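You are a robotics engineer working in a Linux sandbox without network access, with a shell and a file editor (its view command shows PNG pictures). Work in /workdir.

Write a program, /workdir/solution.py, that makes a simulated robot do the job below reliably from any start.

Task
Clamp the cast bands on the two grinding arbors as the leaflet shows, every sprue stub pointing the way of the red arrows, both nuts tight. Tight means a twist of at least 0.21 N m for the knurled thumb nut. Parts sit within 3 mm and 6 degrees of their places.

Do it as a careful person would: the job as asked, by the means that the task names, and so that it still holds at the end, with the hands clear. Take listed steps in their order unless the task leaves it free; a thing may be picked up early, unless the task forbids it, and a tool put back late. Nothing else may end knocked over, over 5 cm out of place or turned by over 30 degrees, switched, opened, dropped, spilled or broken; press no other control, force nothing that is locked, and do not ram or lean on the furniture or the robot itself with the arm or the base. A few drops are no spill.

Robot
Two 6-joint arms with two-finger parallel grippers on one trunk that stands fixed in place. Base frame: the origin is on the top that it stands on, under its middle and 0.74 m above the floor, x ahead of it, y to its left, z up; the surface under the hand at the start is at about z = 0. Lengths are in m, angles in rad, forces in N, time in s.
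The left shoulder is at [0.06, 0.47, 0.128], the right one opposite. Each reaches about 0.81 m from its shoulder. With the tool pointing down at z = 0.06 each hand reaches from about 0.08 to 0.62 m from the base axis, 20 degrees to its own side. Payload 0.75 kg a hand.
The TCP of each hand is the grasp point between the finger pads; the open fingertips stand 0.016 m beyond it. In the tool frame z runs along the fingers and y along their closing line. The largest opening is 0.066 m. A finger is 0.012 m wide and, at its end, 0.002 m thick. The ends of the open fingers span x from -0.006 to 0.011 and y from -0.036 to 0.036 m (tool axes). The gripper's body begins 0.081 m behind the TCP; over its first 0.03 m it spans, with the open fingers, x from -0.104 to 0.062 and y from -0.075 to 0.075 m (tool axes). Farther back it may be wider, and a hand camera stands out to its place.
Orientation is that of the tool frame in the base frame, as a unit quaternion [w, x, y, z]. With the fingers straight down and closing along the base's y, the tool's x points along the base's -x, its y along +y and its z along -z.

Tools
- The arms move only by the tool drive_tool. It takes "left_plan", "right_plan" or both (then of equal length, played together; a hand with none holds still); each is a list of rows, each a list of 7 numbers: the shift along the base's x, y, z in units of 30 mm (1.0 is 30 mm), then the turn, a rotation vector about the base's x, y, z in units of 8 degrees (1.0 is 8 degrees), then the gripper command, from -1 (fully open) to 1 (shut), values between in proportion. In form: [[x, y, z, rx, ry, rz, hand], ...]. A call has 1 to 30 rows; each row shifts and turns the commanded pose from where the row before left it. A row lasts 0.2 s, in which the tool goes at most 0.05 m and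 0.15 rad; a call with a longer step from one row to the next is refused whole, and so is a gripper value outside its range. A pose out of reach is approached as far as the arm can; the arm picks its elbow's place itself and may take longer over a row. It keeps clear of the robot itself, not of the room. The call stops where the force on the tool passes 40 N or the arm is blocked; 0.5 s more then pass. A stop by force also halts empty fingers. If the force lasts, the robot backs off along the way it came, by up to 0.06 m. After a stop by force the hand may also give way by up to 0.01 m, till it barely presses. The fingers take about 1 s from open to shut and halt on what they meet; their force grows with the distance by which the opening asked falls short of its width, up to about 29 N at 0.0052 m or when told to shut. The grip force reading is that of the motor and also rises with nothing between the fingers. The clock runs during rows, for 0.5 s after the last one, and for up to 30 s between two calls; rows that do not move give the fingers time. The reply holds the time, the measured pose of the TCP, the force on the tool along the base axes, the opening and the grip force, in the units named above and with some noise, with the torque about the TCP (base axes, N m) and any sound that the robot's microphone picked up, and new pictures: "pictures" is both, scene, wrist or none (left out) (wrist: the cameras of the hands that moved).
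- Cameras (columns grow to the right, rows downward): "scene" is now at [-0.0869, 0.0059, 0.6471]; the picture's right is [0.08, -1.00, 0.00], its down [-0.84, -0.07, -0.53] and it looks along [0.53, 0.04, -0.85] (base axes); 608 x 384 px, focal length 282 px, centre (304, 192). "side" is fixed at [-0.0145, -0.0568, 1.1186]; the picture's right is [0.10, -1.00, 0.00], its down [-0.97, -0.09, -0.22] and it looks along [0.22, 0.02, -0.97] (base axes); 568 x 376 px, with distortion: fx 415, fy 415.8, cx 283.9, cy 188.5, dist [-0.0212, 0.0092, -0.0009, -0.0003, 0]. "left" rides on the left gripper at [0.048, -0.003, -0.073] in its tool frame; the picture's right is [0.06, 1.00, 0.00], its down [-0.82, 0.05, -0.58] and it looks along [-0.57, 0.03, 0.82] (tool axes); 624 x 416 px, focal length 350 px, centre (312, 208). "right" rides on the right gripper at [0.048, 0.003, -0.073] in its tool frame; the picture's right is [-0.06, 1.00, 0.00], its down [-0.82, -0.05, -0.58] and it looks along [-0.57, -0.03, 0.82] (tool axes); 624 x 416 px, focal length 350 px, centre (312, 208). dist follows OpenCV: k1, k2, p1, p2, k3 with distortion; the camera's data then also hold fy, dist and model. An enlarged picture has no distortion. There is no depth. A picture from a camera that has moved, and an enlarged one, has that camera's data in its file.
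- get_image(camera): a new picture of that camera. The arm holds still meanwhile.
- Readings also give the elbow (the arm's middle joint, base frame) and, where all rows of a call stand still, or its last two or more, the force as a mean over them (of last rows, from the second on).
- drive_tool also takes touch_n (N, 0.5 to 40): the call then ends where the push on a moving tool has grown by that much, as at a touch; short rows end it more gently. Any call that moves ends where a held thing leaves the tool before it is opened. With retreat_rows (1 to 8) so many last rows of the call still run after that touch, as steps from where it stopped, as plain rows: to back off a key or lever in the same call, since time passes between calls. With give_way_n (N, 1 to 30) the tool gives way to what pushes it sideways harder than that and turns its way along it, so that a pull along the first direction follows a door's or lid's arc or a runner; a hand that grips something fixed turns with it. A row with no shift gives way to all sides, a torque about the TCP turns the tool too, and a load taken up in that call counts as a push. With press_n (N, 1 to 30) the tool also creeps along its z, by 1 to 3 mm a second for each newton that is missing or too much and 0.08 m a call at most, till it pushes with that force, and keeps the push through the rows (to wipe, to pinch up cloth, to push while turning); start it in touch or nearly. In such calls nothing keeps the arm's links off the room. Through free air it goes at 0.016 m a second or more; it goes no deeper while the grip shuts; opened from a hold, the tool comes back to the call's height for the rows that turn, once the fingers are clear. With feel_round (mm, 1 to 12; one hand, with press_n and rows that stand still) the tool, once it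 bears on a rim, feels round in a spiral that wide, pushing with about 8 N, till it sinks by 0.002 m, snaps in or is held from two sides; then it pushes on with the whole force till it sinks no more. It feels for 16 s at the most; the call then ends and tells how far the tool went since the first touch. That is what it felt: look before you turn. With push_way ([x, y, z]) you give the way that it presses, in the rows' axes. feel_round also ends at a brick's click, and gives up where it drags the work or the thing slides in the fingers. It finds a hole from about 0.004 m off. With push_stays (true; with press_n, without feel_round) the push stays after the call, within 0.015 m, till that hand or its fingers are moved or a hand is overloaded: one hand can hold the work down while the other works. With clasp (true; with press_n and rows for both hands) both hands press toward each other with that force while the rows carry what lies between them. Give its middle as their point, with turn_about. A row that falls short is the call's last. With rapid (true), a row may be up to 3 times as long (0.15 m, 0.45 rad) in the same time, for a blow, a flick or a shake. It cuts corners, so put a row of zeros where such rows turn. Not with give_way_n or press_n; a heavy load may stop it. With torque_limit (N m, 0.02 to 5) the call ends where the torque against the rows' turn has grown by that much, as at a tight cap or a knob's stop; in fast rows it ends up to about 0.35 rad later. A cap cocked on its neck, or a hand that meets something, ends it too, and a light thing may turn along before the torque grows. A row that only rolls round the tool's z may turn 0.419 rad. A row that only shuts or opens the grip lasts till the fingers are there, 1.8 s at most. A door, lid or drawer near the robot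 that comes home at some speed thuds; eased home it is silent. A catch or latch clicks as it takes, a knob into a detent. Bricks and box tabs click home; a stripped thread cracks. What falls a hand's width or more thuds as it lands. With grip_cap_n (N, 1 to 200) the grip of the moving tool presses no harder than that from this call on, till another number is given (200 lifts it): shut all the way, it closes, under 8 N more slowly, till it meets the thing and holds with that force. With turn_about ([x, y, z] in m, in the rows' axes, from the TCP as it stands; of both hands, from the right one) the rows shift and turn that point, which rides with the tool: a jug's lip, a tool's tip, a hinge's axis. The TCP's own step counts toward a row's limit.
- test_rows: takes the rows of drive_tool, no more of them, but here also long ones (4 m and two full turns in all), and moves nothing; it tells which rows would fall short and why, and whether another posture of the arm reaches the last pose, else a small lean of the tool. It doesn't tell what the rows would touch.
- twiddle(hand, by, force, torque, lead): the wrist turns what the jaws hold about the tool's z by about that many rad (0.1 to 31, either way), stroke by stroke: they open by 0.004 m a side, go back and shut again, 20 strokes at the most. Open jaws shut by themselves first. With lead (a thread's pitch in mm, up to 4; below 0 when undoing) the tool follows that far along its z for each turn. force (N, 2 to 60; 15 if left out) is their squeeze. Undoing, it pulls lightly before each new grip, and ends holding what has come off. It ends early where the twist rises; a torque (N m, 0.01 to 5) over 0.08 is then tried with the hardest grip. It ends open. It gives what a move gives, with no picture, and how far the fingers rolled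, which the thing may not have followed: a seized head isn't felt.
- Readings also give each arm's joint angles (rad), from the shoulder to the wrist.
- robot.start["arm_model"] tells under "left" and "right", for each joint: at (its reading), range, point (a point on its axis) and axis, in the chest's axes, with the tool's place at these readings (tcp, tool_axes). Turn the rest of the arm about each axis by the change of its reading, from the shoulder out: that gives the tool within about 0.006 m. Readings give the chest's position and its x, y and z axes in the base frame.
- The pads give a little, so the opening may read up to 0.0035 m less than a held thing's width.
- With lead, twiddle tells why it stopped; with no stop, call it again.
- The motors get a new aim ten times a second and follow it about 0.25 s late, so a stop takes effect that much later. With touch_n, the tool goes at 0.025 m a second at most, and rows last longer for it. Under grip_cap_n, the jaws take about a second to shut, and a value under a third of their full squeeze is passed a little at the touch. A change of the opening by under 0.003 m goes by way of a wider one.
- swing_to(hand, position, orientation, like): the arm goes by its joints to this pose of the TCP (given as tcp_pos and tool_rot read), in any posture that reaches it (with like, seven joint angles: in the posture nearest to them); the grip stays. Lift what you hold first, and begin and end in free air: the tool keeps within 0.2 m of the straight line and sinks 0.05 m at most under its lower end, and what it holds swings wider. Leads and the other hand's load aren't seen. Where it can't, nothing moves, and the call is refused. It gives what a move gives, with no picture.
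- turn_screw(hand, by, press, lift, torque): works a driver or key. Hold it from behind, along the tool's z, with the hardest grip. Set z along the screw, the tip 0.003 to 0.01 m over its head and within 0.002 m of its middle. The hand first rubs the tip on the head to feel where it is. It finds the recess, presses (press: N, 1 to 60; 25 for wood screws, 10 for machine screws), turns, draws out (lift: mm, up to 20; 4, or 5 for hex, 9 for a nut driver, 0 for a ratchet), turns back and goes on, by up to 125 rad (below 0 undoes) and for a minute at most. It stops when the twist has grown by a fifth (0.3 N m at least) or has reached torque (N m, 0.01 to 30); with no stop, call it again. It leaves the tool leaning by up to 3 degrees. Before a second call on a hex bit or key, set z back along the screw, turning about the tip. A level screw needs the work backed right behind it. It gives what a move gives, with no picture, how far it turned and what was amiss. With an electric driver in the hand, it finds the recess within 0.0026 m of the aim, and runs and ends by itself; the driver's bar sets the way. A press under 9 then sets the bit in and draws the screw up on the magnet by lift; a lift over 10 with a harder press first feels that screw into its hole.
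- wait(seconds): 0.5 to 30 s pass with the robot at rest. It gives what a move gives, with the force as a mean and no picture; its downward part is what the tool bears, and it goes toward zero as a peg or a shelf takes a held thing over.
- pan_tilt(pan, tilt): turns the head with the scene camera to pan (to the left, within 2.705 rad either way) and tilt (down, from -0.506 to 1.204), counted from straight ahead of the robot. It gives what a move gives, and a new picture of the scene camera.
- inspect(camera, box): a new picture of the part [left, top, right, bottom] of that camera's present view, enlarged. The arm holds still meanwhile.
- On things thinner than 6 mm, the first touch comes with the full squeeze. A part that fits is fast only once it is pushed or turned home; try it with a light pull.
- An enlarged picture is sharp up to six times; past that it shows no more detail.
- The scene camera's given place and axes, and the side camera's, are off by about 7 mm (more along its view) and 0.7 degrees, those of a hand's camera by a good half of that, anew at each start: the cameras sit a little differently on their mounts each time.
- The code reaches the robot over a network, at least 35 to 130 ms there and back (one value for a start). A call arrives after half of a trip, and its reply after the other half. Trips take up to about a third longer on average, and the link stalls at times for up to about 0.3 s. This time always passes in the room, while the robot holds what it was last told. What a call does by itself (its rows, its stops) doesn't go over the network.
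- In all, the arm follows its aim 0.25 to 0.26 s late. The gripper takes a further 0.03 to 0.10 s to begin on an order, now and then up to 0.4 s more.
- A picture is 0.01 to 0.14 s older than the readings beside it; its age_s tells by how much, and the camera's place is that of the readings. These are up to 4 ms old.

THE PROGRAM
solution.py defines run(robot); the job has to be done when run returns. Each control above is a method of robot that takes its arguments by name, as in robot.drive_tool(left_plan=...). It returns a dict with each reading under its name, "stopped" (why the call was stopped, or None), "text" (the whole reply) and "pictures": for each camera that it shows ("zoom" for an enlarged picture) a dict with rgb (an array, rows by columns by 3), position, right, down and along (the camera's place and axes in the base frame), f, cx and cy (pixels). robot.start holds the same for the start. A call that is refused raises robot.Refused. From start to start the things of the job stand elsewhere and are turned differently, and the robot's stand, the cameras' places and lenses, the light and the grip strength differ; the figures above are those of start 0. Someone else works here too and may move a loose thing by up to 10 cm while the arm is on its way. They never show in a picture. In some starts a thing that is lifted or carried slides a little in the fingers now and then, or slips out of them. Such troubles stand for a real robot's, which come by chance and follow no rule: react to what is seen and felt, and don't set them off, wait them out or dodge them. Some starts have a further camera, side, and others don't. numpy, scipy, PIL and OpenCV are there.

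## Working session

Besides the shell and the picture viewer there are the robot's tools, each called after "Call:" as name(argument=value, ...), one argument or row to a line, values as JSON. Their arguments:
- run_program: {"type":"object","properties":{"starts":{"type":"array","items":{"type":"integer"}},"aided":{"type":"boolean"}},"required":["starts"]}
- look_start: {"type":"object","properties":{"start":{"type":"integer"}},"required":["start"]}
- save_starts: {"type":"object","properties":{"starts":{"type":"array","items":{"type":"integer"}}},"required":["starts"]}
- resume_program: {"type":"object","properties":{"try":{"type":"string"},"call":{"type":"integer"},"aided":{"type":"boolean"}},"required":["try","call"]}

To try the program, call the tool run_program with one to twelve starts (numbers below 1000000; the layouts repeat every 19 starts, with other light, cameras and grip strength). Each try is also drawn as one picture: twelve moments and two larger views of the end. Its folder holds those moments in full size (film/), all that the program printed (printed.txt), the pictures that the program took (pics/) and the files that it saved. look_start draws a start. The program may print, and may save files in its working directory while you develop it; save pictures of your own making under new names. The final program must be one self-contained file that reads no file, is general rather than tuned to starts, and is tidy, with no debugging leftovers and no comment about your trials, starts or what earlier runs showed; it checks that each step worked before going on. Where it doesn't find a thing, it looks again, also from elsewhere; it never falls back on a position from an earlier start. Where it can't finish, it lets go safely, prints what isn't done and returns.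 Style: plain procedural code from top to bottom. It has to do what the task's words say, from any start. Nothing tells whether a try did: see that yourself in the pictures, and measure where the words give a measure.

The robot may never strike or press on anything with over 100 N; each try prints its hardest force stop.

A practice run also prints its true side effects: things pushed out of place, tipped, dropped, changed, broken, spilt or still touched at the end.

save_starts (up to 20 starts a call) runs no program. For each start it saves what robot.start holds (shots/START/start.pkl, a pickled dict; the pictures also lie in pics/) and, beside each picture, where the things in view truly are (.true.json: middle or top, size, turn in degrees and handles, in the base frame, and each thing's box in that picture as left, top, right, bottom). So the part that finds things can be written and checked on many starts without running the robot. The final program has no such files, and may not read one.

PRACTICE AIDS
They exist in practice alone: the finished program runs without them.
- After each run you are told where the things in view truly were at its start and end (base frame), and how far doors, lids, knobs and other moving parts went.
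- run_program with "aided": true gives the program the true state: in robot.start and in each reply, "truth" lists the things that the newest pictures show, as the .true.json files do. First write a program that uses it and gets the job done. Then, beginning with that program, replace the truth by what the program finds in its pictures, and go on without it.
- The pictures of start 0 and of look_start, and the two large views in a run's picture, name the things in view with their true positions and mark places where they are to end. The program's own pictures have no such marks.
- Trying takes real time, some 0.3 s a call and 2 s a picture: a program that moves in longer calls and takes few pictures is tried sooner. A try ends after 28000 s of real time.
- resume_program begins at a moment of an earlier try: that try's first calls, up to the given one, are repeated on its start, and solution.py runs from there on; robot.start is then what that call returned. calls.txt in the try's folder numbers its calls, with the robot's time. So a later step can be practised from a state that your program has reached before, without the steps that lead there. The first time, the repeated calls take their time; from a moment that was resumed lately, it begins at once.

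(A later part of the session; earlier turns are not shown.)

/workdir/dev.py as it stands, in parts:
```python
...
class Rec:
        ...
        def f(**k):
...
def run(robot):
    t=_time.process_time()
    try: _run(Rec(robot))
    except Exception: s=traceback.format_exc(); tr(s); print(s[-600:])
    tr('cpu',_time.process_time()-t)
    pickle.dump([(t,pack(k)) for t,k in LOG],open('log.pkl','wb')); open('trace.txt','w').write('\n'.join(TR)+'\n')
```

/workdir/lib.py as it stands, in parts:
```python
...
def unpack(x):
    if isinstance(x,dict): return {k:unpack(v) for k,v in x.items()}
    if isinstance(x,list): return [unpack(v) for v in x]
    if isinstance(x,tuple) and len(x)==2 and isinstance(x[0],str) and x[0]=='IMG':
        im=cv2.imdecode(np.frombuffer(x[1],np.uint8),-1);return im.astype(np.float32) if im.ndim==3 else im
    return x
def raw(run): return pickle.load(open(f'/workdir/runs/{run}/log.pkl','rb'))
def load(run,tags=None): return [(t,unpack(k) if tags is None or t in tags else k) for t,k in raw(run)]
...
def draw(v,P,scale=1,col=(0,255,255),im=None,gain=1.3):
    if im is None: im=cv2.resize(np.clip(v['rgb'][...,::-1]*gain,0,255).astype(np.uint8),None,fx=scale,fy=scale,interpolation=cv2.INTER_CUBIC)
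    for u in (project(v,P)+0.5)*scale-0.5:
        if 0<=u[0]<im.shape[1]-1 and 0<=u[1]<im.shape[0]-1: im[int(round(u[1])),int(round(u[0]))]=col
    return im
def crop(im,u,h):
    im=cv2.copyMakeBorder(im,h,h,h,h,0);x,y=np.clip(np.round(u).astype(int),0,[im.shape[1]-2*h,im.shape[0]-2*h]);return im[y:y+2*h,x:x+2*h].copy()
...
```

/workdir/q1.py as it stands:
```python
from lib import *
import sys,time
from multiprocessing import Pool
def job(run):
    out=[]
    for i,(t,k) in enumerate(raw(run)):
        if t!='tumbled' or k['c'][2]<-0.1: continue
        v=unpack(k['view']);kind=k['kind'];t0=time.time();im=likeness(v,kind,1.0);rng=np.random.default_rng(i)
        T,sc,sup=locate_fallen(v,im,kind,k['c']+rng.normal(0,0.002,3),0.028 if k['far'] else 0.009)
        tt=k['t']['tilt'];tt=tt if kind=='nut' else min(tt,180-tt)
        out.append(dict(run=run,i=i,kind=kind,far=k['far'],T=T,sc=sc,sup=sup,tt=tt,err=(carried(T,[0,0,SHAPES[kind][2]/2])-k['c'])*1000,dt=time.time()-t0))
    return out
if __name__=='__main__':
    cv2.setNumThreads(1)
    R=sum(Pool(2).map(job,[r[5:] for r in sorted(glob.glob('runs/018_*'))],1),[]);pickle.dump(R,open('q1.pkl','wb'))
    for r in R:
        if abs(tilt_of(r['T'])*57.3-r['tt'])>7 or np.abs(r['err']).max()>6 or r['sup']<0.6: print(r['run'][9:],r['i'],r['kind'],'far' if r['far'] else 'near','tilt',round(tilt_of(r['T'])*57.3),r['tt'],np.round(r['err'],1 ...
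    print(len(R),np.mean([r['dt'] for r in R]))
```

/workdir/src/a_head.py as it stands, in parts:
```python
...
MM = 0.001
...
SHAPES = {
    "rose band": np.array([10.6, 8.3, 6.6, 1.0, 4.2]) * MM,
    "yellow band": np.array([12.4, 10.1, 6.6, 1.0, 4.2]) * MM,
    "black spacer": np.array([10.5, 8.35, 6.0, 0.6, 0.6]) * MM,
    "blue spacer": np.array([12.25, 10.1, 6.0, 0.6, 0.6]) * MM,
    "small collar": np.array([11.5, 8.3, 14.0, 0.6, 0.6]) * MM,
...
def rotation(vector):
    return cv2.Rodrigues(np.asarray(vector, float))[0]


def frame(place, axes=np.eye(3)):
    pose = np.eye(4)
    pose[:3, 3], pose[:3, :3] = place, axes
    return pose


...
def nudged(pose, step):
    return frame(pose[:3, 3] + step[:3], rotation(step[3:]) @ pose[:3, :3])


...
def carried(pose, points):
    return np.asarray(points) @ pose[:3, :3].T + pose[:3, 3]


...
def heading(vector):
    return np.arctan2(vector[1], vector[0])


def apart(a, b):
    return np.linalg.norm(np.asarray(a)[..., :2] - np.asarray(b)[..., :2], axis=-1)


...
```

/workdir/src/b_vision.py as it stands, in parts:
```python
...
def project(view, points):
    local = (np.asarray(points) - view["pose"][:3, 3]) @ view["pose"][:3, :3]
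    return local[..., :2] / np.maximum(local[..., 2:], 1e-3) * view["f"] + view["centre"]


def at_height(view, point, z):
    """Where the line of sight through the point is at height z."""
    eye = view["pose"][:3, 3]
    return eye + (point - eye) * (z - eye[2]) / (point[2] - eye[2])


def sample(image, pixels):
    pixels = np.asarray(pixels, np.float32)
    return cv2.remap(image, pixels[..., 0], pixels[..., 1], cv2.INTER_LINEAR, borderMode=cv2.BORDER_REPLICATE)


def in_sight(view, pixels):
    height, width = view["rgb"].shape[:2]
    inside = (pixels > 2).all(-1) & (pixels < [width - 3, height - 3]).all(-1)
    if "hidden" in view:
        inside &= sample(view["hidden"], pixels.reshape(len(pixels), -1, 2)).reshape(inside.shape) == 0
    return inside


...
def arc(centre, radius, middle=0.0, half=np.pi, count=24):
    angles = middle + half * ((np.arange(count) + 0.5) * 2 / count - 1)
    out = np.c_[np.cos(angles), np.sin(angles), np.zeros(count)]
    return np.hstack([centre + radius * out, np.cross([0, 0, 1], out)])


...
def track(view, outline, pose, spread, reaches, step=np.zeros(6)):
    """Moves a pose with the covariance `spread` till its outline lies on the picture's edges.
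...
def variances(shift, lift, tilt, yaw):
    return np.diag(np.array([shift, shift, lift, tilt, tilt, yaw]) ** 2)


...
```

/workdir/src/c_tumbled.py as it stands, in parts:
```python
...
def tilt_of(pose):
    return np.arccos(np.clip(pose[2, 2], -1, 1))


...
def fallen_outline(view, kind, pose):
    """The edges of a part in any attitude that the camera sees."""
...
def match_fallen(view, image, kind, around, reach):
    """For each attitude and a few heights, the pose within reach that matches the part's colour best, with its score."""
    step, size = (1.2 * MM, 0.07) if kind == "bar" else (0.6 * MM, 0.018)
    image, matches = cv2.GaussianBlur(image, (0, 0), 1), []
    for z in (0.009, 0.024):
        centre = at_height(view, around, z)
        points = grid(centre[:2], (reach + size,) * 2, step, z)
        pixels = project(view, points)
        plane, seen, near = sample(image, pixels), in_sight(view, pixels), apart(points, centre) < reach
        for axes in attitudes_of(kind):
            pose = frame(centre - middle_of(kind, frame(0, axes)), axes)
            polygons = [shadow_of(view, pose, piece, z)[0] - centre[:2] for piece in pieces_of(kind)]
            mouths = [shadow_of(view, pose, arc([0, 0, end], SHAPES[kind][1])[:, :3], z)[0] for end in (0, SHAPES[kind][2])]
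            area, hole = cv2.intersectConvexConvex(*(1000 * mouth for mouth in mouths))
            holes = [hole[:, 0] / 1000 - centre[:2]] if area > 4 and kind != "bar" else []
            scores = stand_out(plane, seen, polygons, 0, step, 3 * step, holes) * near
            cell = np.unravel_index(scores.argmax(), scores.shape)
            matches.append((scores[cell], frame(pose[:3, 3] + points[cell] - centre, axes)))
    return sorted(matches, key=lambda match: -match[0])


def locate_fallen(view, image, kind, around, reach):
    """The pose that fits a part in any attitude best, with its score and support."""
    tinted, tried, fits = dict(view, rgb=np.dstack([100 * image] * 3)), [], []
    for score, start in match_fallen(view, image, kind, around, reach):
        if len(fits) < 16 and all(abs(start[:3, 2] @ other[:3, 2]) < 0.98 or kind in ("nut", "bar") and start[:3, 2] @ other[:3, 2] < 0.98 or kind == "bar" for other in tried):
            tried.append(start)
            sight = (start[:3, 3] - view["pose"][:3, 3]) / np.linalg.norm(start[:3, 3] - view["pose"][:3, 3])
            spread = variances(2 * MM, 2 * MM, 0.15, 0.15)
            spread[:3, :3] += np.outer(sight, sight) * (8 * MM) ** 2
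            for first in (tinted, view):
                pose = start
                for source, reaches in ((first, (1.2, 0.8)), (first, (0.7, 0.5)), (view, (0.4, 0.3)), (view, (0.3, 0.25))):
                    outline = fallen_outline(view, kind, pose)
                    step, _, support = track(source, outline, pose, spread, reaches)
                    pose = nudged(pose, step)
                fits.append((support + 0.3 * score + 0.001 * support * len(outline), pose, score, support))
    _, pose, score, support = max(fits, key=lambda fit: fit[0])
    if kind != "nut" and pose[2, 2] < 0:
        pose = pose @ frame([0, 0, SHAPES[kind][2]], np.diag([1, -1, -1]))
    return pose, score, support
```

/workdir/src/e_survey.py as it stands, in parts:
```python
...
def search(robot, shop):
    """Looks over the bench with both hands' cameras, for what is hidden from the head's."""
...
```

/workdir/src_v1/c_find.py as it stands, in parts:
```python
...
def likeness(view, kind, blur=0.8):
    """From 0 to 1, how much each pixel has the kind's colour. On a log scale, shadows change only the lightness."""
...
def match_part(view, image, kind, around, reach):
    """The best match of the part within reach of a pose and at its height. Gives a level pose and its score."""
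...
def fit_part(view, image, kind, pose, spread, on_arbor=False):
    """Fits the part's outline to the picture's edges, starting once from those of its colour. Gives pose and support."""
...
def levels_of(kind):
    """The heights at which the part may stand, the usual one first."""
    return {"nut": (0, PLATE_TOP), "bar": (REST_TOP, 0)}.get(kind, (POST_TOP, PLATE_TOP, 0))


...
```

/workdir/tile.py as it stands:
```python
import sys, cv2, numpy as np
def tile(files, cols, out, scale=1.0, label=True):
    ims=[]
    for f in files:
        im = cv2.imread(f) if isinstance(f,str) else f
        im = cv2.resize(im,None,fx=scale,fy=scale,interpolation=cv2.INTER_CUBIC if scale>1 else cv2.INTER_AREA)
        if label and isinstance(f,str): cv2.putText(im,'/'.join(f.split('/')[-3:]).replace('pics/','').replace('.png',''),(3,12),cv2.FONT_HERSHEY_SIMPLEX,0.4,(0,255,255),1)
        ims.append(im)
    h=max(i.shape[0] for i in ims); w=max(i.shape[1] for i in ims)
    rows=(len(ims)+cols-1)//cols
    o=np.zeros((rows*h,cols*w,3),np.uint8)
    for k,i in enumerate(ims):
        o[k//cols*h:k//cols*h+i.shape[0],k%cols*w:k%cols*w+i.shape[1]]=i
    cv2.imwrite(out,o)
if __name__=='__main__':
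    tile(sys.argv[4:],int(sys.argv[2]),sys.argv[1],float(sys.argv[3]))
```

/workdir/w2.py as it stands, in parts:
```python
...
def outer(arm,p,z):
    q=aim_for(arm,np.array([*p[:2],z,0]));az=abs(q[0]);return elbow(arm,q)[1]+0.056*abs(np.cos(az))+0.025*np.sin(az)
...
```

```bash
cd /workdir && kill -- -$(cat /tmp/bash_jobs.1000/cce8c3400b20/pid); sed -i 's|return eye + (point - eye) \* (z - eye\[2\]) / (point\[2\] - eye\[2\])|return eye + (point - eye) * (z - eye[2]) / (point[..., 2:] - eye[2])|' src/*.py; grep -n -A4 "^def at_height" src/*.py; cat > q0.py <<'E'
from lib import *
import cProfile
k=[k for t,k in raw('018_start0') if t=='tumbled'][0];v=unpack(k['view']);im=likeness(v,k['kind'],1.0)
cProfile.run("print(locate_fallen(v,im,k['kind'],k['c'],0.028))",sort='cumtime')
E
OMP_NUM_THREADS=1 timeout 100 python3 q0.py | head -40
```

```text
src/b_vision.py:14:def at_height(view, point, z):
src/b_vision.py-15-    """Where the line of sight through the point is at height z."""
src/b_vision.py-16-    eye = view["pose"][:3, 3]
src/b_vision.py-17-    return eye + (point - eye) * (z - eye[2]) / (point[..., 2:] - eye[2])
src/b_vision.py-18-
(array([[-0.616 ,  0.6493, -0.4461,  0.2832],
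       [-0.5145, -0.7604, -0.3963, -0.2043],
       [-0.5965, -0.0146,  0.8025,  0.0219],
       [ 0.    ,  0.    ,  0.    ,  1.    ]]), np.float32(0.41063702), np.float64(0.6470588235294118))
         179015 function calls (178995 primitive calls) in 1.194 seconds

   Ordered by: cumulative time

   ncalls  tottime  percall  cumtime  percall filename:lineno(function)
        1    0.000    0.000    1.194    1.194 {built-in method builtins.exec}
        1    0.000    0.000    1.193    1.193 <string>:1(<module>)
        1    0.001    0.001    1.193    1.193 c_tumbled.py:96(locate_fallen)
        1    0.007    0.007    1.092    1.092 c_tumbled.py:75(match_fallen)
      214    0.016    0.000    1.019    0.005 b_vision.py:174(stand_out)
     1284    0.001    0.000    0.989    0.001 b_vision.py:184(<genexpr>)
      856    0.985    0.001    0.985    0.001 {filter2D}
       64    0.012    0.000    0.062    0.001 b_vision.py:143(track)
      624    0.009    0.000    0.050    0.000 b_vision.py:65(arc)
       64    0.002    0.000    0.037    0.001 c_tumbled.py:40(fallen_outline)
      752    0.009    0.000    0.029    0.000 numeric.py:1556(cross)
      128    0.005    0.000    0.023    0.000 b_vision.py:132(strongest_edges)
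     2256    0.005    0.000    0.018    0.000 numeric.py:1482(moveaxis)
      770    0.003    0.000    0.018    0.000 c_tumbled.py:28(shadow_of)
      624    0.009    0.000    0.012    0.000 _index_tricks_impl.py:344(__getitem__)
     4576    0.007    0.000    0.011    0.000 numeric.py:1420(normalize_axis_tuple)
      256    0.002    0.000    0.010    0.000 c_tumbled.py:49(<genexpr>)
     2144    0.009    0.000    0.009    0.000 {method 'reduce' of 'numpy.ufunc' objects}
      800    0.003    0.000    0.009    0.000 _linalg.py:2623(norm)
      128    0.000    0.000    0.009    0.000 _filters.py:687(gaussian_filter1d)
      576    0.005    0.000    0.008    0.000 _function_base_impl.py:1527(interp)
      642    0.007    0.000    0.007    0.000 b_vision.py:9(project)
      512    0.002    0.000    0.006    0.000 _linalg.py:382(solve)
      836    0.006    0.000    0.006    0.000 b_vision.py:14(at_height)
      770    0.006    0.000    0.006    0.000 {convexHull}
     1240    0.005    0.000    0.005    0.000 a_head.py:119(carried)
      128    0.001    0.000    0.005    0.000 _filters.py:555(correlate1d)
      130    0.001    0.000    0.005    0.000 b_vision.py:25(in_sight)
     4131    0.005    0.000    0.005    0.000 {method 'astype' of 'numpy.ndarray' objects}
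      260    0.000    0.000    0.004    0.000 b_vision.py:20(sample)
       64    0.002    0.000    0.004    0.000 c_tumbled.py:35(inside)Traceback (most recent call last):
  File "/workdir/q0.py", line 4, in <module>
    cProfile.run("print(locate_fallen(v,im,k['kind'],k['c'],0.028))",sort='cumtime')
    ~~~~~~~~~~~~^^^^^^^^^^^^^^^^^^^^^^^^^^^^^^^^^^^^^^^^^^^^^^^^^^^^^^^^^^^^^^^^^^^^
    return _pyprofile._Utils(Profile).run(statement, filename, sort)
           ~~~~~~~~~~~~~~~~~~~~~~~~~~~~~~^^^^^^^^^^^^^^^^^^^^^^^^^^^
    self._show(prof, filename, sort)
    ~~~~~~~~~~^^^^^^^^^^^^^^^^^^^^^^
    prof.print_stats(sort)
    ~~~~~~~~~~~~~~~~^^^^^^
    pstats.Stats(self).strip_dirs().sort_stats(*sort).print_stats()
    ~~~~~~~~~~~~~~~~~~~~~~~~~~~~~~~~~~~~~~~~~~~~~~~~~~~~~~~~~~~~~^^
    self.print_line(func)
    ~~~~~~~~~~~~~~~^^^^^^
    print(func_std_string(func), file=self.stream)
    ~~~~~^^^^^^^^^^^^^^^^^^^^^^^^^^^^^^^^^^^^^^^^^
BrokenPipeError: [Errno 32] Broken pipe
```

```bash
cd /workdir && cat > ed.py <<'E'
def sub(f,pairs):
    s=open('/workdir/src/'+f).read()
    for a,b in pairs:
        assert s.count(a)>=1,(f,a)
        s=s.replace(a,b)
    open('/workdir/src/'+f,'w').write(s)
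def swap(f,name,new):
    import re
    s=open('/workdir/src/'+f).read()
    m=re.search(r'(?ms)^(@lru_cache\(None\)\n)?def %s\(.*?(?=^\n\n(def |@|# --|[A-Z_]+ =)|\n*\Z)'%name,s);assert m,(f,name)
    s=s[:m.start()]+(new.strip('\n')+'\n' if new else '')+s[m.end()+(0 if new else 2):]
    open('/workdir/src/'+f,'w').write(s)
E
python3 - <<'E'
from ed import *
swap('b_vision.py','stand_out','''
def stencils(polygons, step, halo, holes=()):
    """Weights that take the mean within the polygons, and in a halo round them."""
    size = round((np.linalg.norm(np.vstack(polygons), axis=1).max() + halo) / step) + 1
    within = np.zeros((2 * size + 1,) * 2, np.float32)
    for index, corners in enumerate([*polygons, *holes]):
        cv2.fillPoly(within, [np.round(corners[:, ::-1] / step + size).astype(np.int32)], int(index < len(polygons)))
    round_it = cv2.dilate(within, cv2.getStructuringElement(cv2.MORPH_ELLIPSE, (2 * round(halo / step) + 1,) * 2)) - within
    return within / within.sum(), round_it / round_it.sum()


def filtered(image, weights):
    return cv2.filter2D(image.astype(np.float32), -1, weights, borderType=cv2.BORDER_CONSTANT)


def stand_out(image, seen, polygons, yaw, step, halo):
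    """At each cell of a level picture, how much higher it is within the turned polygons than round them."""
    turned = [corners @ rotation([0, 0, yaw])[:2, :2].T for corners in polygons]
    within, round_it = (filtered(image * seen, weights) / np.maximum(filtered(seen, weights), 0.6)
                        for weights in stencils(turned, step, halo))
    return within - round_it
''')
sub('c_tumbled.py',[("scores = stand_out(plane, seen, polygons, 0, step, 3 * step, holes) * near","scores = filtered(plane, np.subtract(*stencils(polygons, step, 3 * step, holes))) * near"),
("plane, seen, near = sample(image, pixels), in_sight(view, pixels), apart(points, centre) < reach","plane, near = sample(image, pixels) * in_sight(view, pixels), apart(points, centre) < reach"),
("(1.2 * MM, 0.07) if kind == \"bar\" else (0.6 * MM, 0.018)","(1.5 * MM, 0.07) if kind == \"bar\" else (0.7 * MM, 0.018)")])
E
time OMP_NUM_THREADS=1 OPENBLAS_NUM_THREADS=1 python3 q1.py
```

```text
0 37 large collar far tilt 37 39 [ 0.4  0.7 -0.8] sc 0.42 sup 0.60
0 39 large collar near tilt 35 39 [-0.2  0.3 -1.1] sc 0.35 sup 0.53
0 58 yellow band near tilt 25 16 [-3.2 -0.2 -1. ] sc 0.53 sup 0.89
0 112 yellow band far tilt 8 0 [ 1.7  4.  -2.1] sc 0.50 sup 0.82
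0 130 nut far tilt 59 146 [-0.8 -0.   1.9] sc 0.70 sup 0.53
0 132 nut far tilt 40 146 [-1.  -1.1  3.8] sc 0.67 sup 0.48
0 134 nut near tilt 155 146 [-2.3  1.9 -2.5] sc 0.58 sup 0.57
0 151 bar near tilt 1 0 [  5.9   3.2 -11.5] sc 0.58 sup 0.96
0 187 rose band near tilt 13 0 [-3.8  1.9 -1.8] sc 0.46 sup 0.89
0 220 small collar far tilt 12 0 [ 2.6 -0.1 -4.5] sc 0.62 sup 0.73
0 222 small collar far tilt 15 0 [-0.4 -2.2 -2.3] sc 0.58 sup 0.75
10 62 yellow band far tilt 40 42 [-0.6  0.7 -4.3] sc 0.57 sup 0.58
10 81 nut far tilt 15 0 [ 3.1 -1.6 -2.4] sc 0.84 sup 0.64
10 100 rose band far tilt 41 43 [-0.4  0.3 -5.8] sc 0.43 sup 0.59
10 117 bar far tilt 9 0 [-3.4  3.9 -8.8] sc 0.34 sup 0.88
10 135 black spacer far tilt 4 0 [-2.9  0.4  8.6] sc 0.56 sup 0.74
10 137 black spacer far tilt 4 0 [-2.7 -0.5  9.7] sc 0.56 sup 0.79
10 139 black spacer near tilt 3 0 [-2.8 -0.8  8.4] sc 0.60 sup 0.90
10 171 nut far tilt 18 0 [ 0.5  3.7 -5.1] sc 0.84 sup 0.73
10 173 nut far tilt 17 0 [-2.4  2.2 -4.9] sc 0.83 sup 0.67
10 189 rose band far tilt 40 49 [ 1.1  1.7 -4.5] sc 0.44 sup 0.61
10 191 rose band far tilt 49 49 [ -0.1  -2.  -14.9] sc 0.50 sup 0.66
11 56 large collar near tilt 89 90 [ 0.2  0.  -0.6] sc 0.63 sup 0.56
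11 72 rose band far tilt 41 12 [  3.6  -1.2 -14.5] sc 0.59 sup 0.71
11 124 nut far tilt 10 0 [ 1.6 -1.  -0.6] sc 0.83 sup 0.82
11 126 nut far tilt 11 0 [-0.6 -0.7  1. ] sc 0.80 sup 0.72
11 128 nut near tilt 26 0 [-1.8 -4.7 -5.4] sc 0.79 sup 0.56
11 142 nut far tilt 11 0 [ 1.3 -0.9  0.8] sc 0.80 sup 0.83
11 145 nut far tilt 14 0 [ 0.1 -2.6 -0.6] sc 0.82 sup 0.79
11 167 black spacer near tilt 3 0 [-0.7  0.1 -0.4] sc 0.42 sup 0.59
11 181 blue spacer far tilt 11 0 [ 0.3  0.7 -1.5] sc 0.63 sup 0.77
13 39 large collar far tilt 36 38 [ 0.3 -0.2 -1.8] sc 0.41 sup 0.52
13 55 nut far tilt 15 0 [-2.7  0.4 -3.7] sc 0.77 sup 0.76
13 58 nut far tilt 19 0 [ 1.5  2.9 -5.5] sc 0.85 sup 0.60
13 70 rose band far tilt 28 15 [-0.5  0.7 -4.9] sc 0.56 sup 0.71
13 72 rose band far tilt 43 15 [-2.  -0.  -4.4] sc 0.46 sup 0.58
13 109 nut near tilt 29 0 [-4.4  5.2 -5.8] sc 0.79 sup 0.51
13 177 blue spacer far tilt 89 65 [-0.1 -1.3  0.2] sc 0.73 sup 0.98
2 82 nut near tilt 29 0 [ 0.2 -0.9  1.2] sc 0.82 sup 0.54
2 114 nut far tilt 14 0 [-3.8  1.6 -2.1] sc 0.64 sup 0.74
2 116 nut far tilt 14 0 [-3.4  2.2 -1.7] sc 0.79 sup 0.78
2 160 rose band far tilt 46 50 [-1.3 -1.5 -9.9] sc 0.40 sup 0.58
2 180 black spacer near tilt 5 0 [ 0.2 -2.  -2.8] sc 0.41 sup 0.59
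2 212 rose band far tilt 60 50 [ 0.5 -1.  -0. ] sc 0.53 sup 0.57
5 74 black spacer far tilt 72 48 [-0.7 -0.7 -1.1] sc 0.48 sup 0.63
5 90 blue spacer far tilt 19 0 [ 0.1  0.5 -4.5] sc 0.61 sup 0.89
5 92 blue spacer far tilt 8 0 [-0.5  0.8 -4.6] sc 0.59 sup 0.91
5 109 bar far tilt 0 0 [ 1.8  4.6 -8.9] sc 0.64 sup 0.93
5 134 rose band far tilt 50 49 [-0.3  0.1  0. ] sc 0.39 sup 0.46
5 136 rose band far tilt 80 49 [-0.8  0.1 -1.2] sc 0.45 sup 0.72
5 160 black spacer near tilt 19 0 [ 0.2  0.9 -0.7] sc 0.39 sup 0.60
5 174 nut far tilt 18 0 [ 2.8  2.9 -4.7] sc 0.83 sup 0.71
5 176 nut far tilt 11 0 [ 1.3  0.2 -0.9] sc 0.82 sup 0.91
5 178 nut near tilt 29 0 [ 2.8 -1.4 -2. ] sc 0.58 sup 0.51
5 192 blue spacer far tilt 14 0 [ 1.5  0.1 -2.5] sc 0.67 sup 0.86
5 196 blue spacer near tilt 31 0 [ 0.4 -0.4 -0.5] sc 0.63 sup 0.66
5 214 small collar near tilt 64 90 [ 0.5 -1.2  3.2] sc 0.66 sup 0.72
6 55 nut far tilt 177 180 [-0.   1.2  0.2] sc 0.82 sup 0.57
6 89 black spacer far tilt 12 0 [-0.1  1.3  1.3] sc 0.49 sup 0.69
6 109 rose band far tilt 8 0 [-1.7 -3.5 -2.9] sc 0.54 sup 0.85
6 111 rose band near tilt 30 0 [-2.4 -3.6 -2.2] sc 0.51 sup 0.85
6 142 bar far tilt 8 0 [-4.8  9.7 -4.6] sc 0.61 sup 0.93
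6 144 bar far tilt 1 0 [-3.3  2.5 -8.2] sc 0.25 sup 1.00
6 146 bar near tilt 1 0 [-6.8  5.1 -8.1] sc 0.45 sup 0.97
6 179 yellow band far tilt 6 42 [ 0.8  2.9 -7.6] sc 0.62 sup 0.57
6 181 yellow band far tilt 36 42 [  3.1   0.5 -14.7] sc 0.58 sup 0.53
6 197 nut far tilt 13 0 [ 2.  -4.1 -5.9] sc 0.79 sup 0.82
6 199 nut far tilt 14 0 [ 0.  -1.2 -8. ] sc 0.83 sup 0.74
6 201 nut near tilt 26 0 [-0.9 -1.5 -7.6] sc 0.73 sup 0.60
7 59 large collar far tilt 39 39 [-1.4  0.8  0.4] sc 0.53 sup 0.60
7 111 bar far tilt 87 90 [ -3.6  -2.5 -17.1] sc 0.32 sup 1.00
7 113 bar near tilt 85 90 [ -5.2  -3.  -16.2] sc 0.48 sup 0.98
7 148 nut far tilt 18 180 [-2.2  0.  -7.4] sc 0.76 sup 0.66
7 150 nut far tilt 3 180 [ 0.9 -0.6 -2.8] sc 0.75 sup 0.60
7 164 rose band far tilt 24 0 [ -0.7  -6.5 -17.2] sc 0.54 sup 0.64
7 166 rose band far tilt 14 0 [ -4.3  -2.  -15.3] sc 0.50 sup 0.57
7 204 rose band near tilt 49 0 [-0.1 -1.1  0.5] sc 0.46 sup 0.84
246 0.37252727368982824
real	0m47.576s
user	1m31.672s
sys	0m0.433s
```

```bash
cd /workdir && cat > q2.py <<'E'
from lib import *
import sys
R=pickle.load(open('q1.pkl','rb'));ims=[];C={}
bad=[r for r in R if (abs(tilt_of(r['T'])*57.3-r['tt'])>7 or r['sup']<float(sys.argv[2])) and (sys.argv[1]=='all' or any(w in r['kind'] for w in sys.argv[1].split(',')))]
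for r in bad[::int(sys.argv[3]) if len(sys.argv)>3 else 1][:24]:
    k=C.setdefault(r['run'],raw(r['run']))[r['i']][1];v=unpack(k['view']);s=v['f']/np.linalg.norm(v['pose'][:3,3]-k['c']);sc=220/(s*0.04)
    im=draw(v,np.zeros((0,3)),sc,gain=1.6)
    for u in (project(v,carried(r['T'],fallen_outline(v,r['kind'],r['T'])[:,:3]))+.5)*sc-.5: cv2.circle(im,(int(round(u[0])),int(round(u[1]))),1,(0,255,0),-1)
    im=crop(im,project(v,k['c'])*sc,110);cv2.putText(im,f"{r['run'][9:]} {r['i']} {tilt_of(r['T'])*57.3:.0f}/{r['tt']} {r['sup']:.2f}",(3,12),0,0.45,(255,255,255),1);ims.append(im)
tile(ims,6,'v/a.png')
E
rm -f v/*.png; python3 q2.py all 0.58 2
```

```text
(no output)
```

View /workdir/v/a.png

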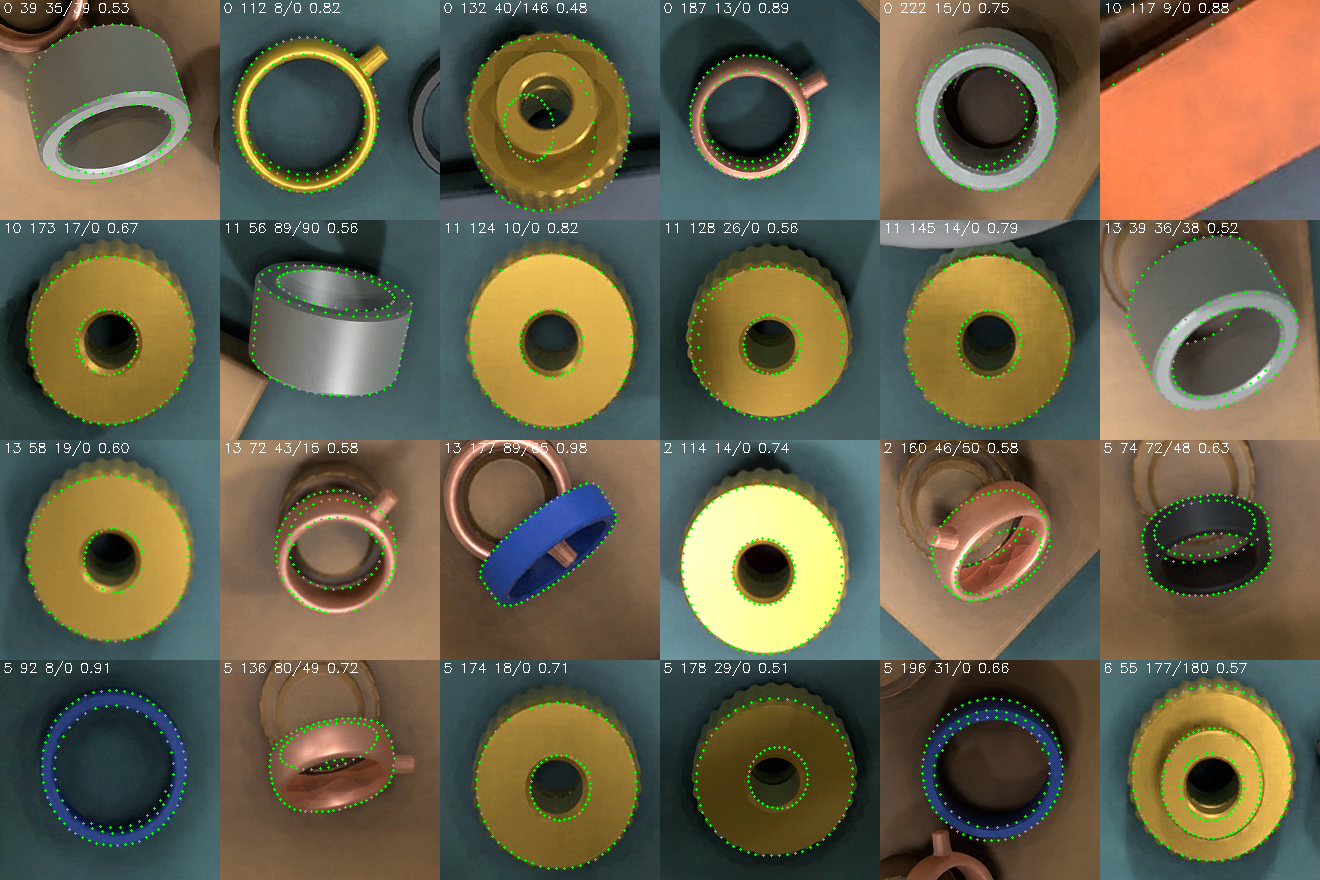

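```bash
cd /workdir && python3 - <<'E'
from ed import *
swap('c_tumbled.py','locate_fallen','''
def locate_fallen(view, image, kind, around, reach):
    """The pose in any attitude that explains most edges, with its score and support."""
    tinted, fits = dict(view, rgb=np.dstack([100 * image] * 3)), []
    for score, start in match_fallen(view, image, kind, around, reach)[:80 if kind == "nut" else 30]:
        sight = start[:3, 3] - view["pose"][:3, 3]
        spread = variances(1.5 * MM, 1.5 * MM, 0.12, 0.12)
        spread[:3, :3] += np.outer(sight, sight) * 0.05 ** 2
        for first in (tinted, view):
            pose = start
            for source, reaches in ((first, (1.0, 0.7)), (view, (0.5, 0.35)), (view, (0.3, 0.25))):
                outline = fallen_outline(view, kind, pose)
                step, _, support = track(source, outline, pose, spread, reaches)
                pose = nudged(pose, step)
            fits.append(((support - 0.25) * np.sqrt(len(outline) / 100) + 0.5 * score, pose, score, support))
    _, pose, score, support = max(fits, key=lambda fit: fit[0])
    if kind != "nut" and pose[2, 2] < 0:
        pose = pose @ frame([0, 0, SHAPES[kind][2]], np.diag([1, -1, -1]))
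    return pose, score, support


def face_relief(view, pose):
    """How strongly, on most sides, an edge runs round within the top of a nut that is taken to stand upright."""
    radii = np.arange(6.2, 11.2, 0.1)[:, None, None] * MM
    points = radii * arc(0, 1, count=48)[:, :3] + [0, 0, SHAPES["nut"][2]]
    light = np.log(sample(cv2.GaussianBlur(view["rgb"][..., :2].mean(2), (0, 0), 0.7), project(view, carried(pose, points))) + 10)
    light = ndimage.gaussian_filter(light, (1.5, 0.5), mode=("nearest", "wrap"))
    return np.median(np.abs(light[6:] - light[:-6]).max(0))
''')
E
cat > q1.py <<'E'
from lib import *
import sys,time
from multiprocessing import Pool
def upright(view,image,kind,around,reach):
    fits=[]
    for z in levels_of(kind):
        pose, score = match_part(view, image, kind, frame(at_height(view, around[:3, 3], z), around[:3, :3]), reach)
        pose, support = fit_part(view, image, kind, pose, variances(3 * MM, 2.5 * MM, 0.004, 0.03))
        fits.append((support + 0.3 * score - 0.02 * abs(pose[2, 3] - z) / MM, pose, z, score, support))
    return max(fits,key=lambda f:f[0])
def job(run):
    out=[];last=None
    for i,(t,k) in enumerate(raw(run)):
        if t=='locate': last=k
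        if run.startswith('018'):
            if t!='tumbled' or k['c'][2]<-0.1: continue
        else:
            if t not in('locate',) or k['kind']!='nut': continue
            k=dict(k,c=carried(k['T'],[0,0,.008]),far=k['reach']>0.02,t=dict(tilt=180 if run=='016_start1' and i>350 else 90 if run=='016_start16' and i>380 else 0))
        v=unpack(k['view']);kind=k['kind'];t0=time.time();im=likeness(v,kind,1.0);rng=np.random.default_rng(i);c=k['c']+rng.normal(0,0.002,3);reach=0.028 if k['far'] else 0.009
        T,sc,sup=locate_fallen(v,im,kind,c,reach)
        _,U,z,usc,usup=upright(v,im,kind,frame(c-[0,0,SHAPES[kind][2]/2],last['T'][:3,:3]),reach)
        tt=k['t']['tilt'];tt=tt if kind=='nut' else min(tt,180-tt)
        out.append(dict(run=run,i=i,kind=kind,far=k['far'],T=T,sc=sc,sup=sup,tt=tt,c=k['c'],err=(carried(T,[0,0,SHAPES[kind][2]/2])-k['c'])*1000,dt=time.time()-t0,U=U,usc=usc,usup=usup,rel=face_relief(v,U) if kind=='nut' else 0))
    return out
if __name__=='__main__':
    cv2.setNumThreads(1)
    R=sum(Pool(2).map(job,[r[5:] for r in sorted(glob.glob('runs/018_*')+glob.glob('runs/016_*'))],1),[]);pickle.dump(R,open('q1.pkl','wb'))
    print(len(R),np.mean([r['dt'] for r in R]))
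E
cat > q3.py <<'E'
from lib import *
R=pickle.load(open('q1.pkl','rb'))
print('nut relief upright',np.round(np.sort([r['rel'] for r in R if r['kind']=='nut' and r['tt']==0])[-8:],3))
print('nut relief other',[(r['tt'],round(float(r['rel']),2),round(tilt_of(r['T'])*57.3),round(float(r['sup']),2)) for r in R if r['kind']=='nut' and r['tt']>0])
print('upright usup',np.round(np.percentile([r['usup'] for r in R if r['tt']==0],[0,2,5,10,25,50]),2))
for r in R:
    if r['tt']==0 and r['usup']<0.7: print('UP',r['run'][9:],r['i'],r['kind'],'F' if r['far'] else 'N','usup %.2f usc %.2f | %.2f %.2f tilt %d'%(r['usup'],r['usc'],r['sup'],r['sc'],tilt_of(r['T'])*57.3))
last=None
for r in R:
    if r['tt']>0 and r['kind']!='nut':
        key=(r['run'],tuple(r['c']))
        if key!=last: print('\n%s %d %s %d:'%(r['run'][9:],r['i'],r['kind'][:6],r['tt']),end='')
        last=key;print(' | u%.2f f%.2f %d@%d dz%d'%(r['usup'],r['sup'],tilt_of(r['T'])*57.3,heading(r['T'][:,2])*57.3,r['err'][2]),end='')
E
time OMP_NUM_THREADS=1 OPENBLAS_NUM_THREADS=1 python3 q1.py; python3 q3.py
```

```text
272 0.6784492117517135
nut relief upright [0.02  0.02  0.021 0.024 0.025 0.025 0.027 0.033]
nut relief other [(180, 0.25, 178, 0.54), (180, 0.57, 179, 0.62), (180, 0.24, 177, 0.59), (180, 0.29, 176, 0.58), (90, 0.3, 80, 0.81), (90, 0.39, 87, 0.81), (146, 0.13, 147, 0.49), (146, 0.26, 144, 0.47), (146, 0.42, 149, 0.62), (180, 0.28, 176, 0.56), (180, 0.26, 177, 0.6), (180, 0.39, 179, 0.6), (180, 0.3, 176, 0.56), (180, 0.33, 176, 0.62)]
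upright usup [0.13 0.13 0.27 0.66 0.77 0.86]
UP 0 75 black spacer F usup 0.64 usc 0.60 | 0.79 0.38 tilt 3
UP 0 185 rose band F usup 0.70 usc 0.82 | 0.70 0.55 tilt 5
UP 10 43 large collar F usup 0.65 usc 0.89 | 0.81 0.68 tilt 1
UP 10 115 bar F usup 0.21 usc 0.59 | 0.95 0.72 tilt 4
UP 10 117 bar F usup 0.26 usc 0.22 | 0.96 0.34 tilt 0
UP 10 119 bar N usup 0.27 usc 0.39 | 0.98 0.44 tilt 0
UP 10 135 black spacer F usup 0.68 usc 0.75 | 0.78 0.56 tilt 20
UP 11 37 yellow band F usup 0.65 usc 0.84 | 0.69 0.61 tilt 2
UP 11 181 blue spacer F usup 0.60 usc 0.90 | 0.83 0.58 tilt 4
UP 13 122 bar F usup 0.13 usc 0.18 | 0.92 0.47 tilt 0
UP 13 124 bar F usup 0.13 usc 0.15 | 0.95 0.58 tilt 2
UP 13 126 bar N usup 0.13 usc 0.19 | 0.88 0.67 tilt 2
UP 2 139 bar F usup 0.49 usc 0.30 | 0.96 0.30 tilt 0
UP 5 35 large collar F usup 0.68 usc 0.91 | 0.75 0.61 tilt 1
UP 5 90 blue spacer F usup 0.63 usc 0.94 | 0.91 0.60 tilt 11
UP 5 92 blue spacer F usup 0.66 usc 0.93 | 0.82 0.64 tilt 6
UP 5 192 blue spacer F usup 0.60 usc 0.96 | 0.86 0.71 tilt 14
UP 6 142 bar F usup 0.13 usc 0.36 | 0.93 0.61 tilt 7
UP 6 144 bar F usup 0.16 usc 0.18 | 1.00 0.25 tilt 1
UP 6 146 bar N usup 0.17 usc 0.34 | 0.95 0.50 tilt 1

0 35 large  39: | u0.37 f0.65 36@-138 dz-1 | u0.30 f0.54 33@-138 dz4 | u0.45 f0.49 44@-146 dz-2
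0 54 yellow 16: | u0.62 f0.77 12@135 dz-2 | u0.68 f0.64 17@177 dz-2 | u0.91 f0.87 24@147 dz-1
0 165 black  47: | u0.61 f0.81 44@139 dz-2 | u0.43 f0.71 45@136 dz-4 | u0.51 f0.75 45@136 dz-2
10 60 yellow 42: | u0.65 f0.78 39@-150 dz0 | u0.41 f0.53 39@-151 dz-2 | u0.59 f0.74 39@-151 dz-1
10 98 rose b 43: | u0.43 f0.70 72@-138 dz-4 | u0.38 f0.60 41@32 dz-6 | u0.47 f0.71 42@32 dz-4
10 153 yellow 19: | u0.61 f0.92 16@-11 dz-1 | u0.54 f0.87 16@-7 dz-1 | u0.57 f0.85 16@-6 dz-1
10 189 rose b 49: | u0.50 f0.62 46@-145 dz-9 | u0.24 f0.67 51@-142 dz-2 | u0.37 f0.83 51@-142 dz-1
10 207 small  90: | u0.28 f0.93 86@15 dz2 | u0.23 f0.87 87@15 dz3 | u0.29 f0.87 86@15 dz1
11 52 large  90: | u0.28 f0.90 89@-143 dz2 | u0.24 f0.83 88@-143 dz5 | u0.28 f0.65 88@-143 dz2
11 70 rose b 12: | u0.67 f0.70 11@131 dz-1 | u0.55 f0.70 34@159 dz-14 | u0.75 f0.83 14@148 dz0
11 106 blue s 39: | u0.47 f0.78 39@70 dz0 | u0.59 f0.85 36@69 dz0 | u0.76 f0.97 36@68 dz0
11 199 small  90: | u0.32 f0.90 88@101 dz2 | u0.22 f0.82 89@-78 dz-6 | u0.18 f0.93 89@-79 dz2
13 37 large  38: | u0.35 f0.65 34@-125 dz-1 | u0.25 f0.53 31@-123 dz5 | u0.40 f0.63 32@-122 dz1
13 70 rose b 15: | u0.71 f0.73 27@-77 dz-4 | u0.52 f0.62 10@169 dz0 | u0.65 f0.74 14@169 dz1
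13 88 blue s 32: | u0.27 f0.75 30@115 dz0 | u0.27 f0.76 30@113 dz0 | u0.35 f0.83 30@113 dz0
13 159 black  40: | u0.25 f0.75 37@5 dz-4 | u0.29 f0.69 37@3 dz-3 | u0.35 f0.72 38@3 dz-1
13 177 blue s 65: | u0.22 f0.98 89@-91 dz0 | u0.23 f0.74 64@92 dz0 | u0.30 f0.79 64@91 dz0
13 213 small  90: | u0.37 f0.83 86@-12 dz3 | u0.38 f0.85 87@-13 dz-1 | u0.34 f0.92 86@-13 dz1
2 42 large  8: | u0.45 f0.62 3@-102 dz-2 | u0.54 f0.72 6@-86 dz0 | u0.62 f0.74 11@-112 dz-2
2 97 yellow 38: | u0.66 f0.84 36@149 dz-1 | u0.39 f0.63 35@149 dz-2 | u0.40 f0.76 39@146 dz-1
2 158 rose b 50: | u0.40 f0.66 48@-81 dz-13 | u0.40 f0.62 69@89 dz-6 | u0.39 f0.82 50@-82 dz-1
2 212 rose b 50: | u0.41 f0.64 60@108 dz0 | u0.59 f0.72 47@-93 dz0 | u0.71 f0.85 47@-94 dz1
5 72 black  48: | u0.29 f0.65 48@17 dz-2 | u0.28 f0.61 71@-167 dz-1 | u0.42 f0.78 49@17 dz-3
5 134 rose b 49: | u0.34 f0.66 47@23 dz-6 | u0.32 f0.72 79@-155 dz-1 | u0.36 f0.79 50@26 dz0
5 210 small  90: | u0.27 f0.88 85@2 dz3 | u0.33 f0.88 76@0 dz4 | u0.34 f0.79 89@1 dz1
6 71 large  90: | u0.37 f0.87 89@-23 dz0 | u0.35 f0.80 88@157 dz3 | u0.45 f0.72 89@-22 dz0
6 125 blue s 19: | u0.77 f0.85 19@-166 dz-1 | u0.54 f0.90 17@-176 dz-1 | u0.51 f0.88 18@-176 dz-1
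6 161 blue s 8: | u0.72 f0.90 9@-90 dz1 | u0.67 f0.89 6@-86 dz2 | u0.70 f0.87 5@-84 dz0
6 179 yellow 42: | u0.47 f0.57 34@-113 dz-7 | u0.38 f0.60 38@100 dz-13 | u0.63 f0.69 40@-119 dz-1
6 214 small  26: | u0.40 f0.64 26@73 dz3 | u0.38 f0.77 23@76 dz2 | u0.53 f0.75 23@77 dz1
7 35 yellow 90: | u0.20 f0.95 89@152 dz1 | u0.16 f0.97 89@152 dz1 | u0.00 f0.73 89@-27 dz0
7 57 large  39: | u0.36 f0.72 36@6 dz0 | u0.30 f0.68 39@8 dz0 | u0.35 f0.69 40@8 dz1
7 109 bar 90: | u0.20 f1.00 89@7 dz-2 | u0.25 f1.00 87@7 dz-13 | u0.17 f1.00 85@7 dz-15
7 182 small  90: | u0.25 f0.87 89@-35 dz2 | u0.32 f0.82 86@-36 dz6 | u0.32 f0.90 87@-36 dz4
real	1m34.503s
user	3m4.218s
sys	0m0.494s
```

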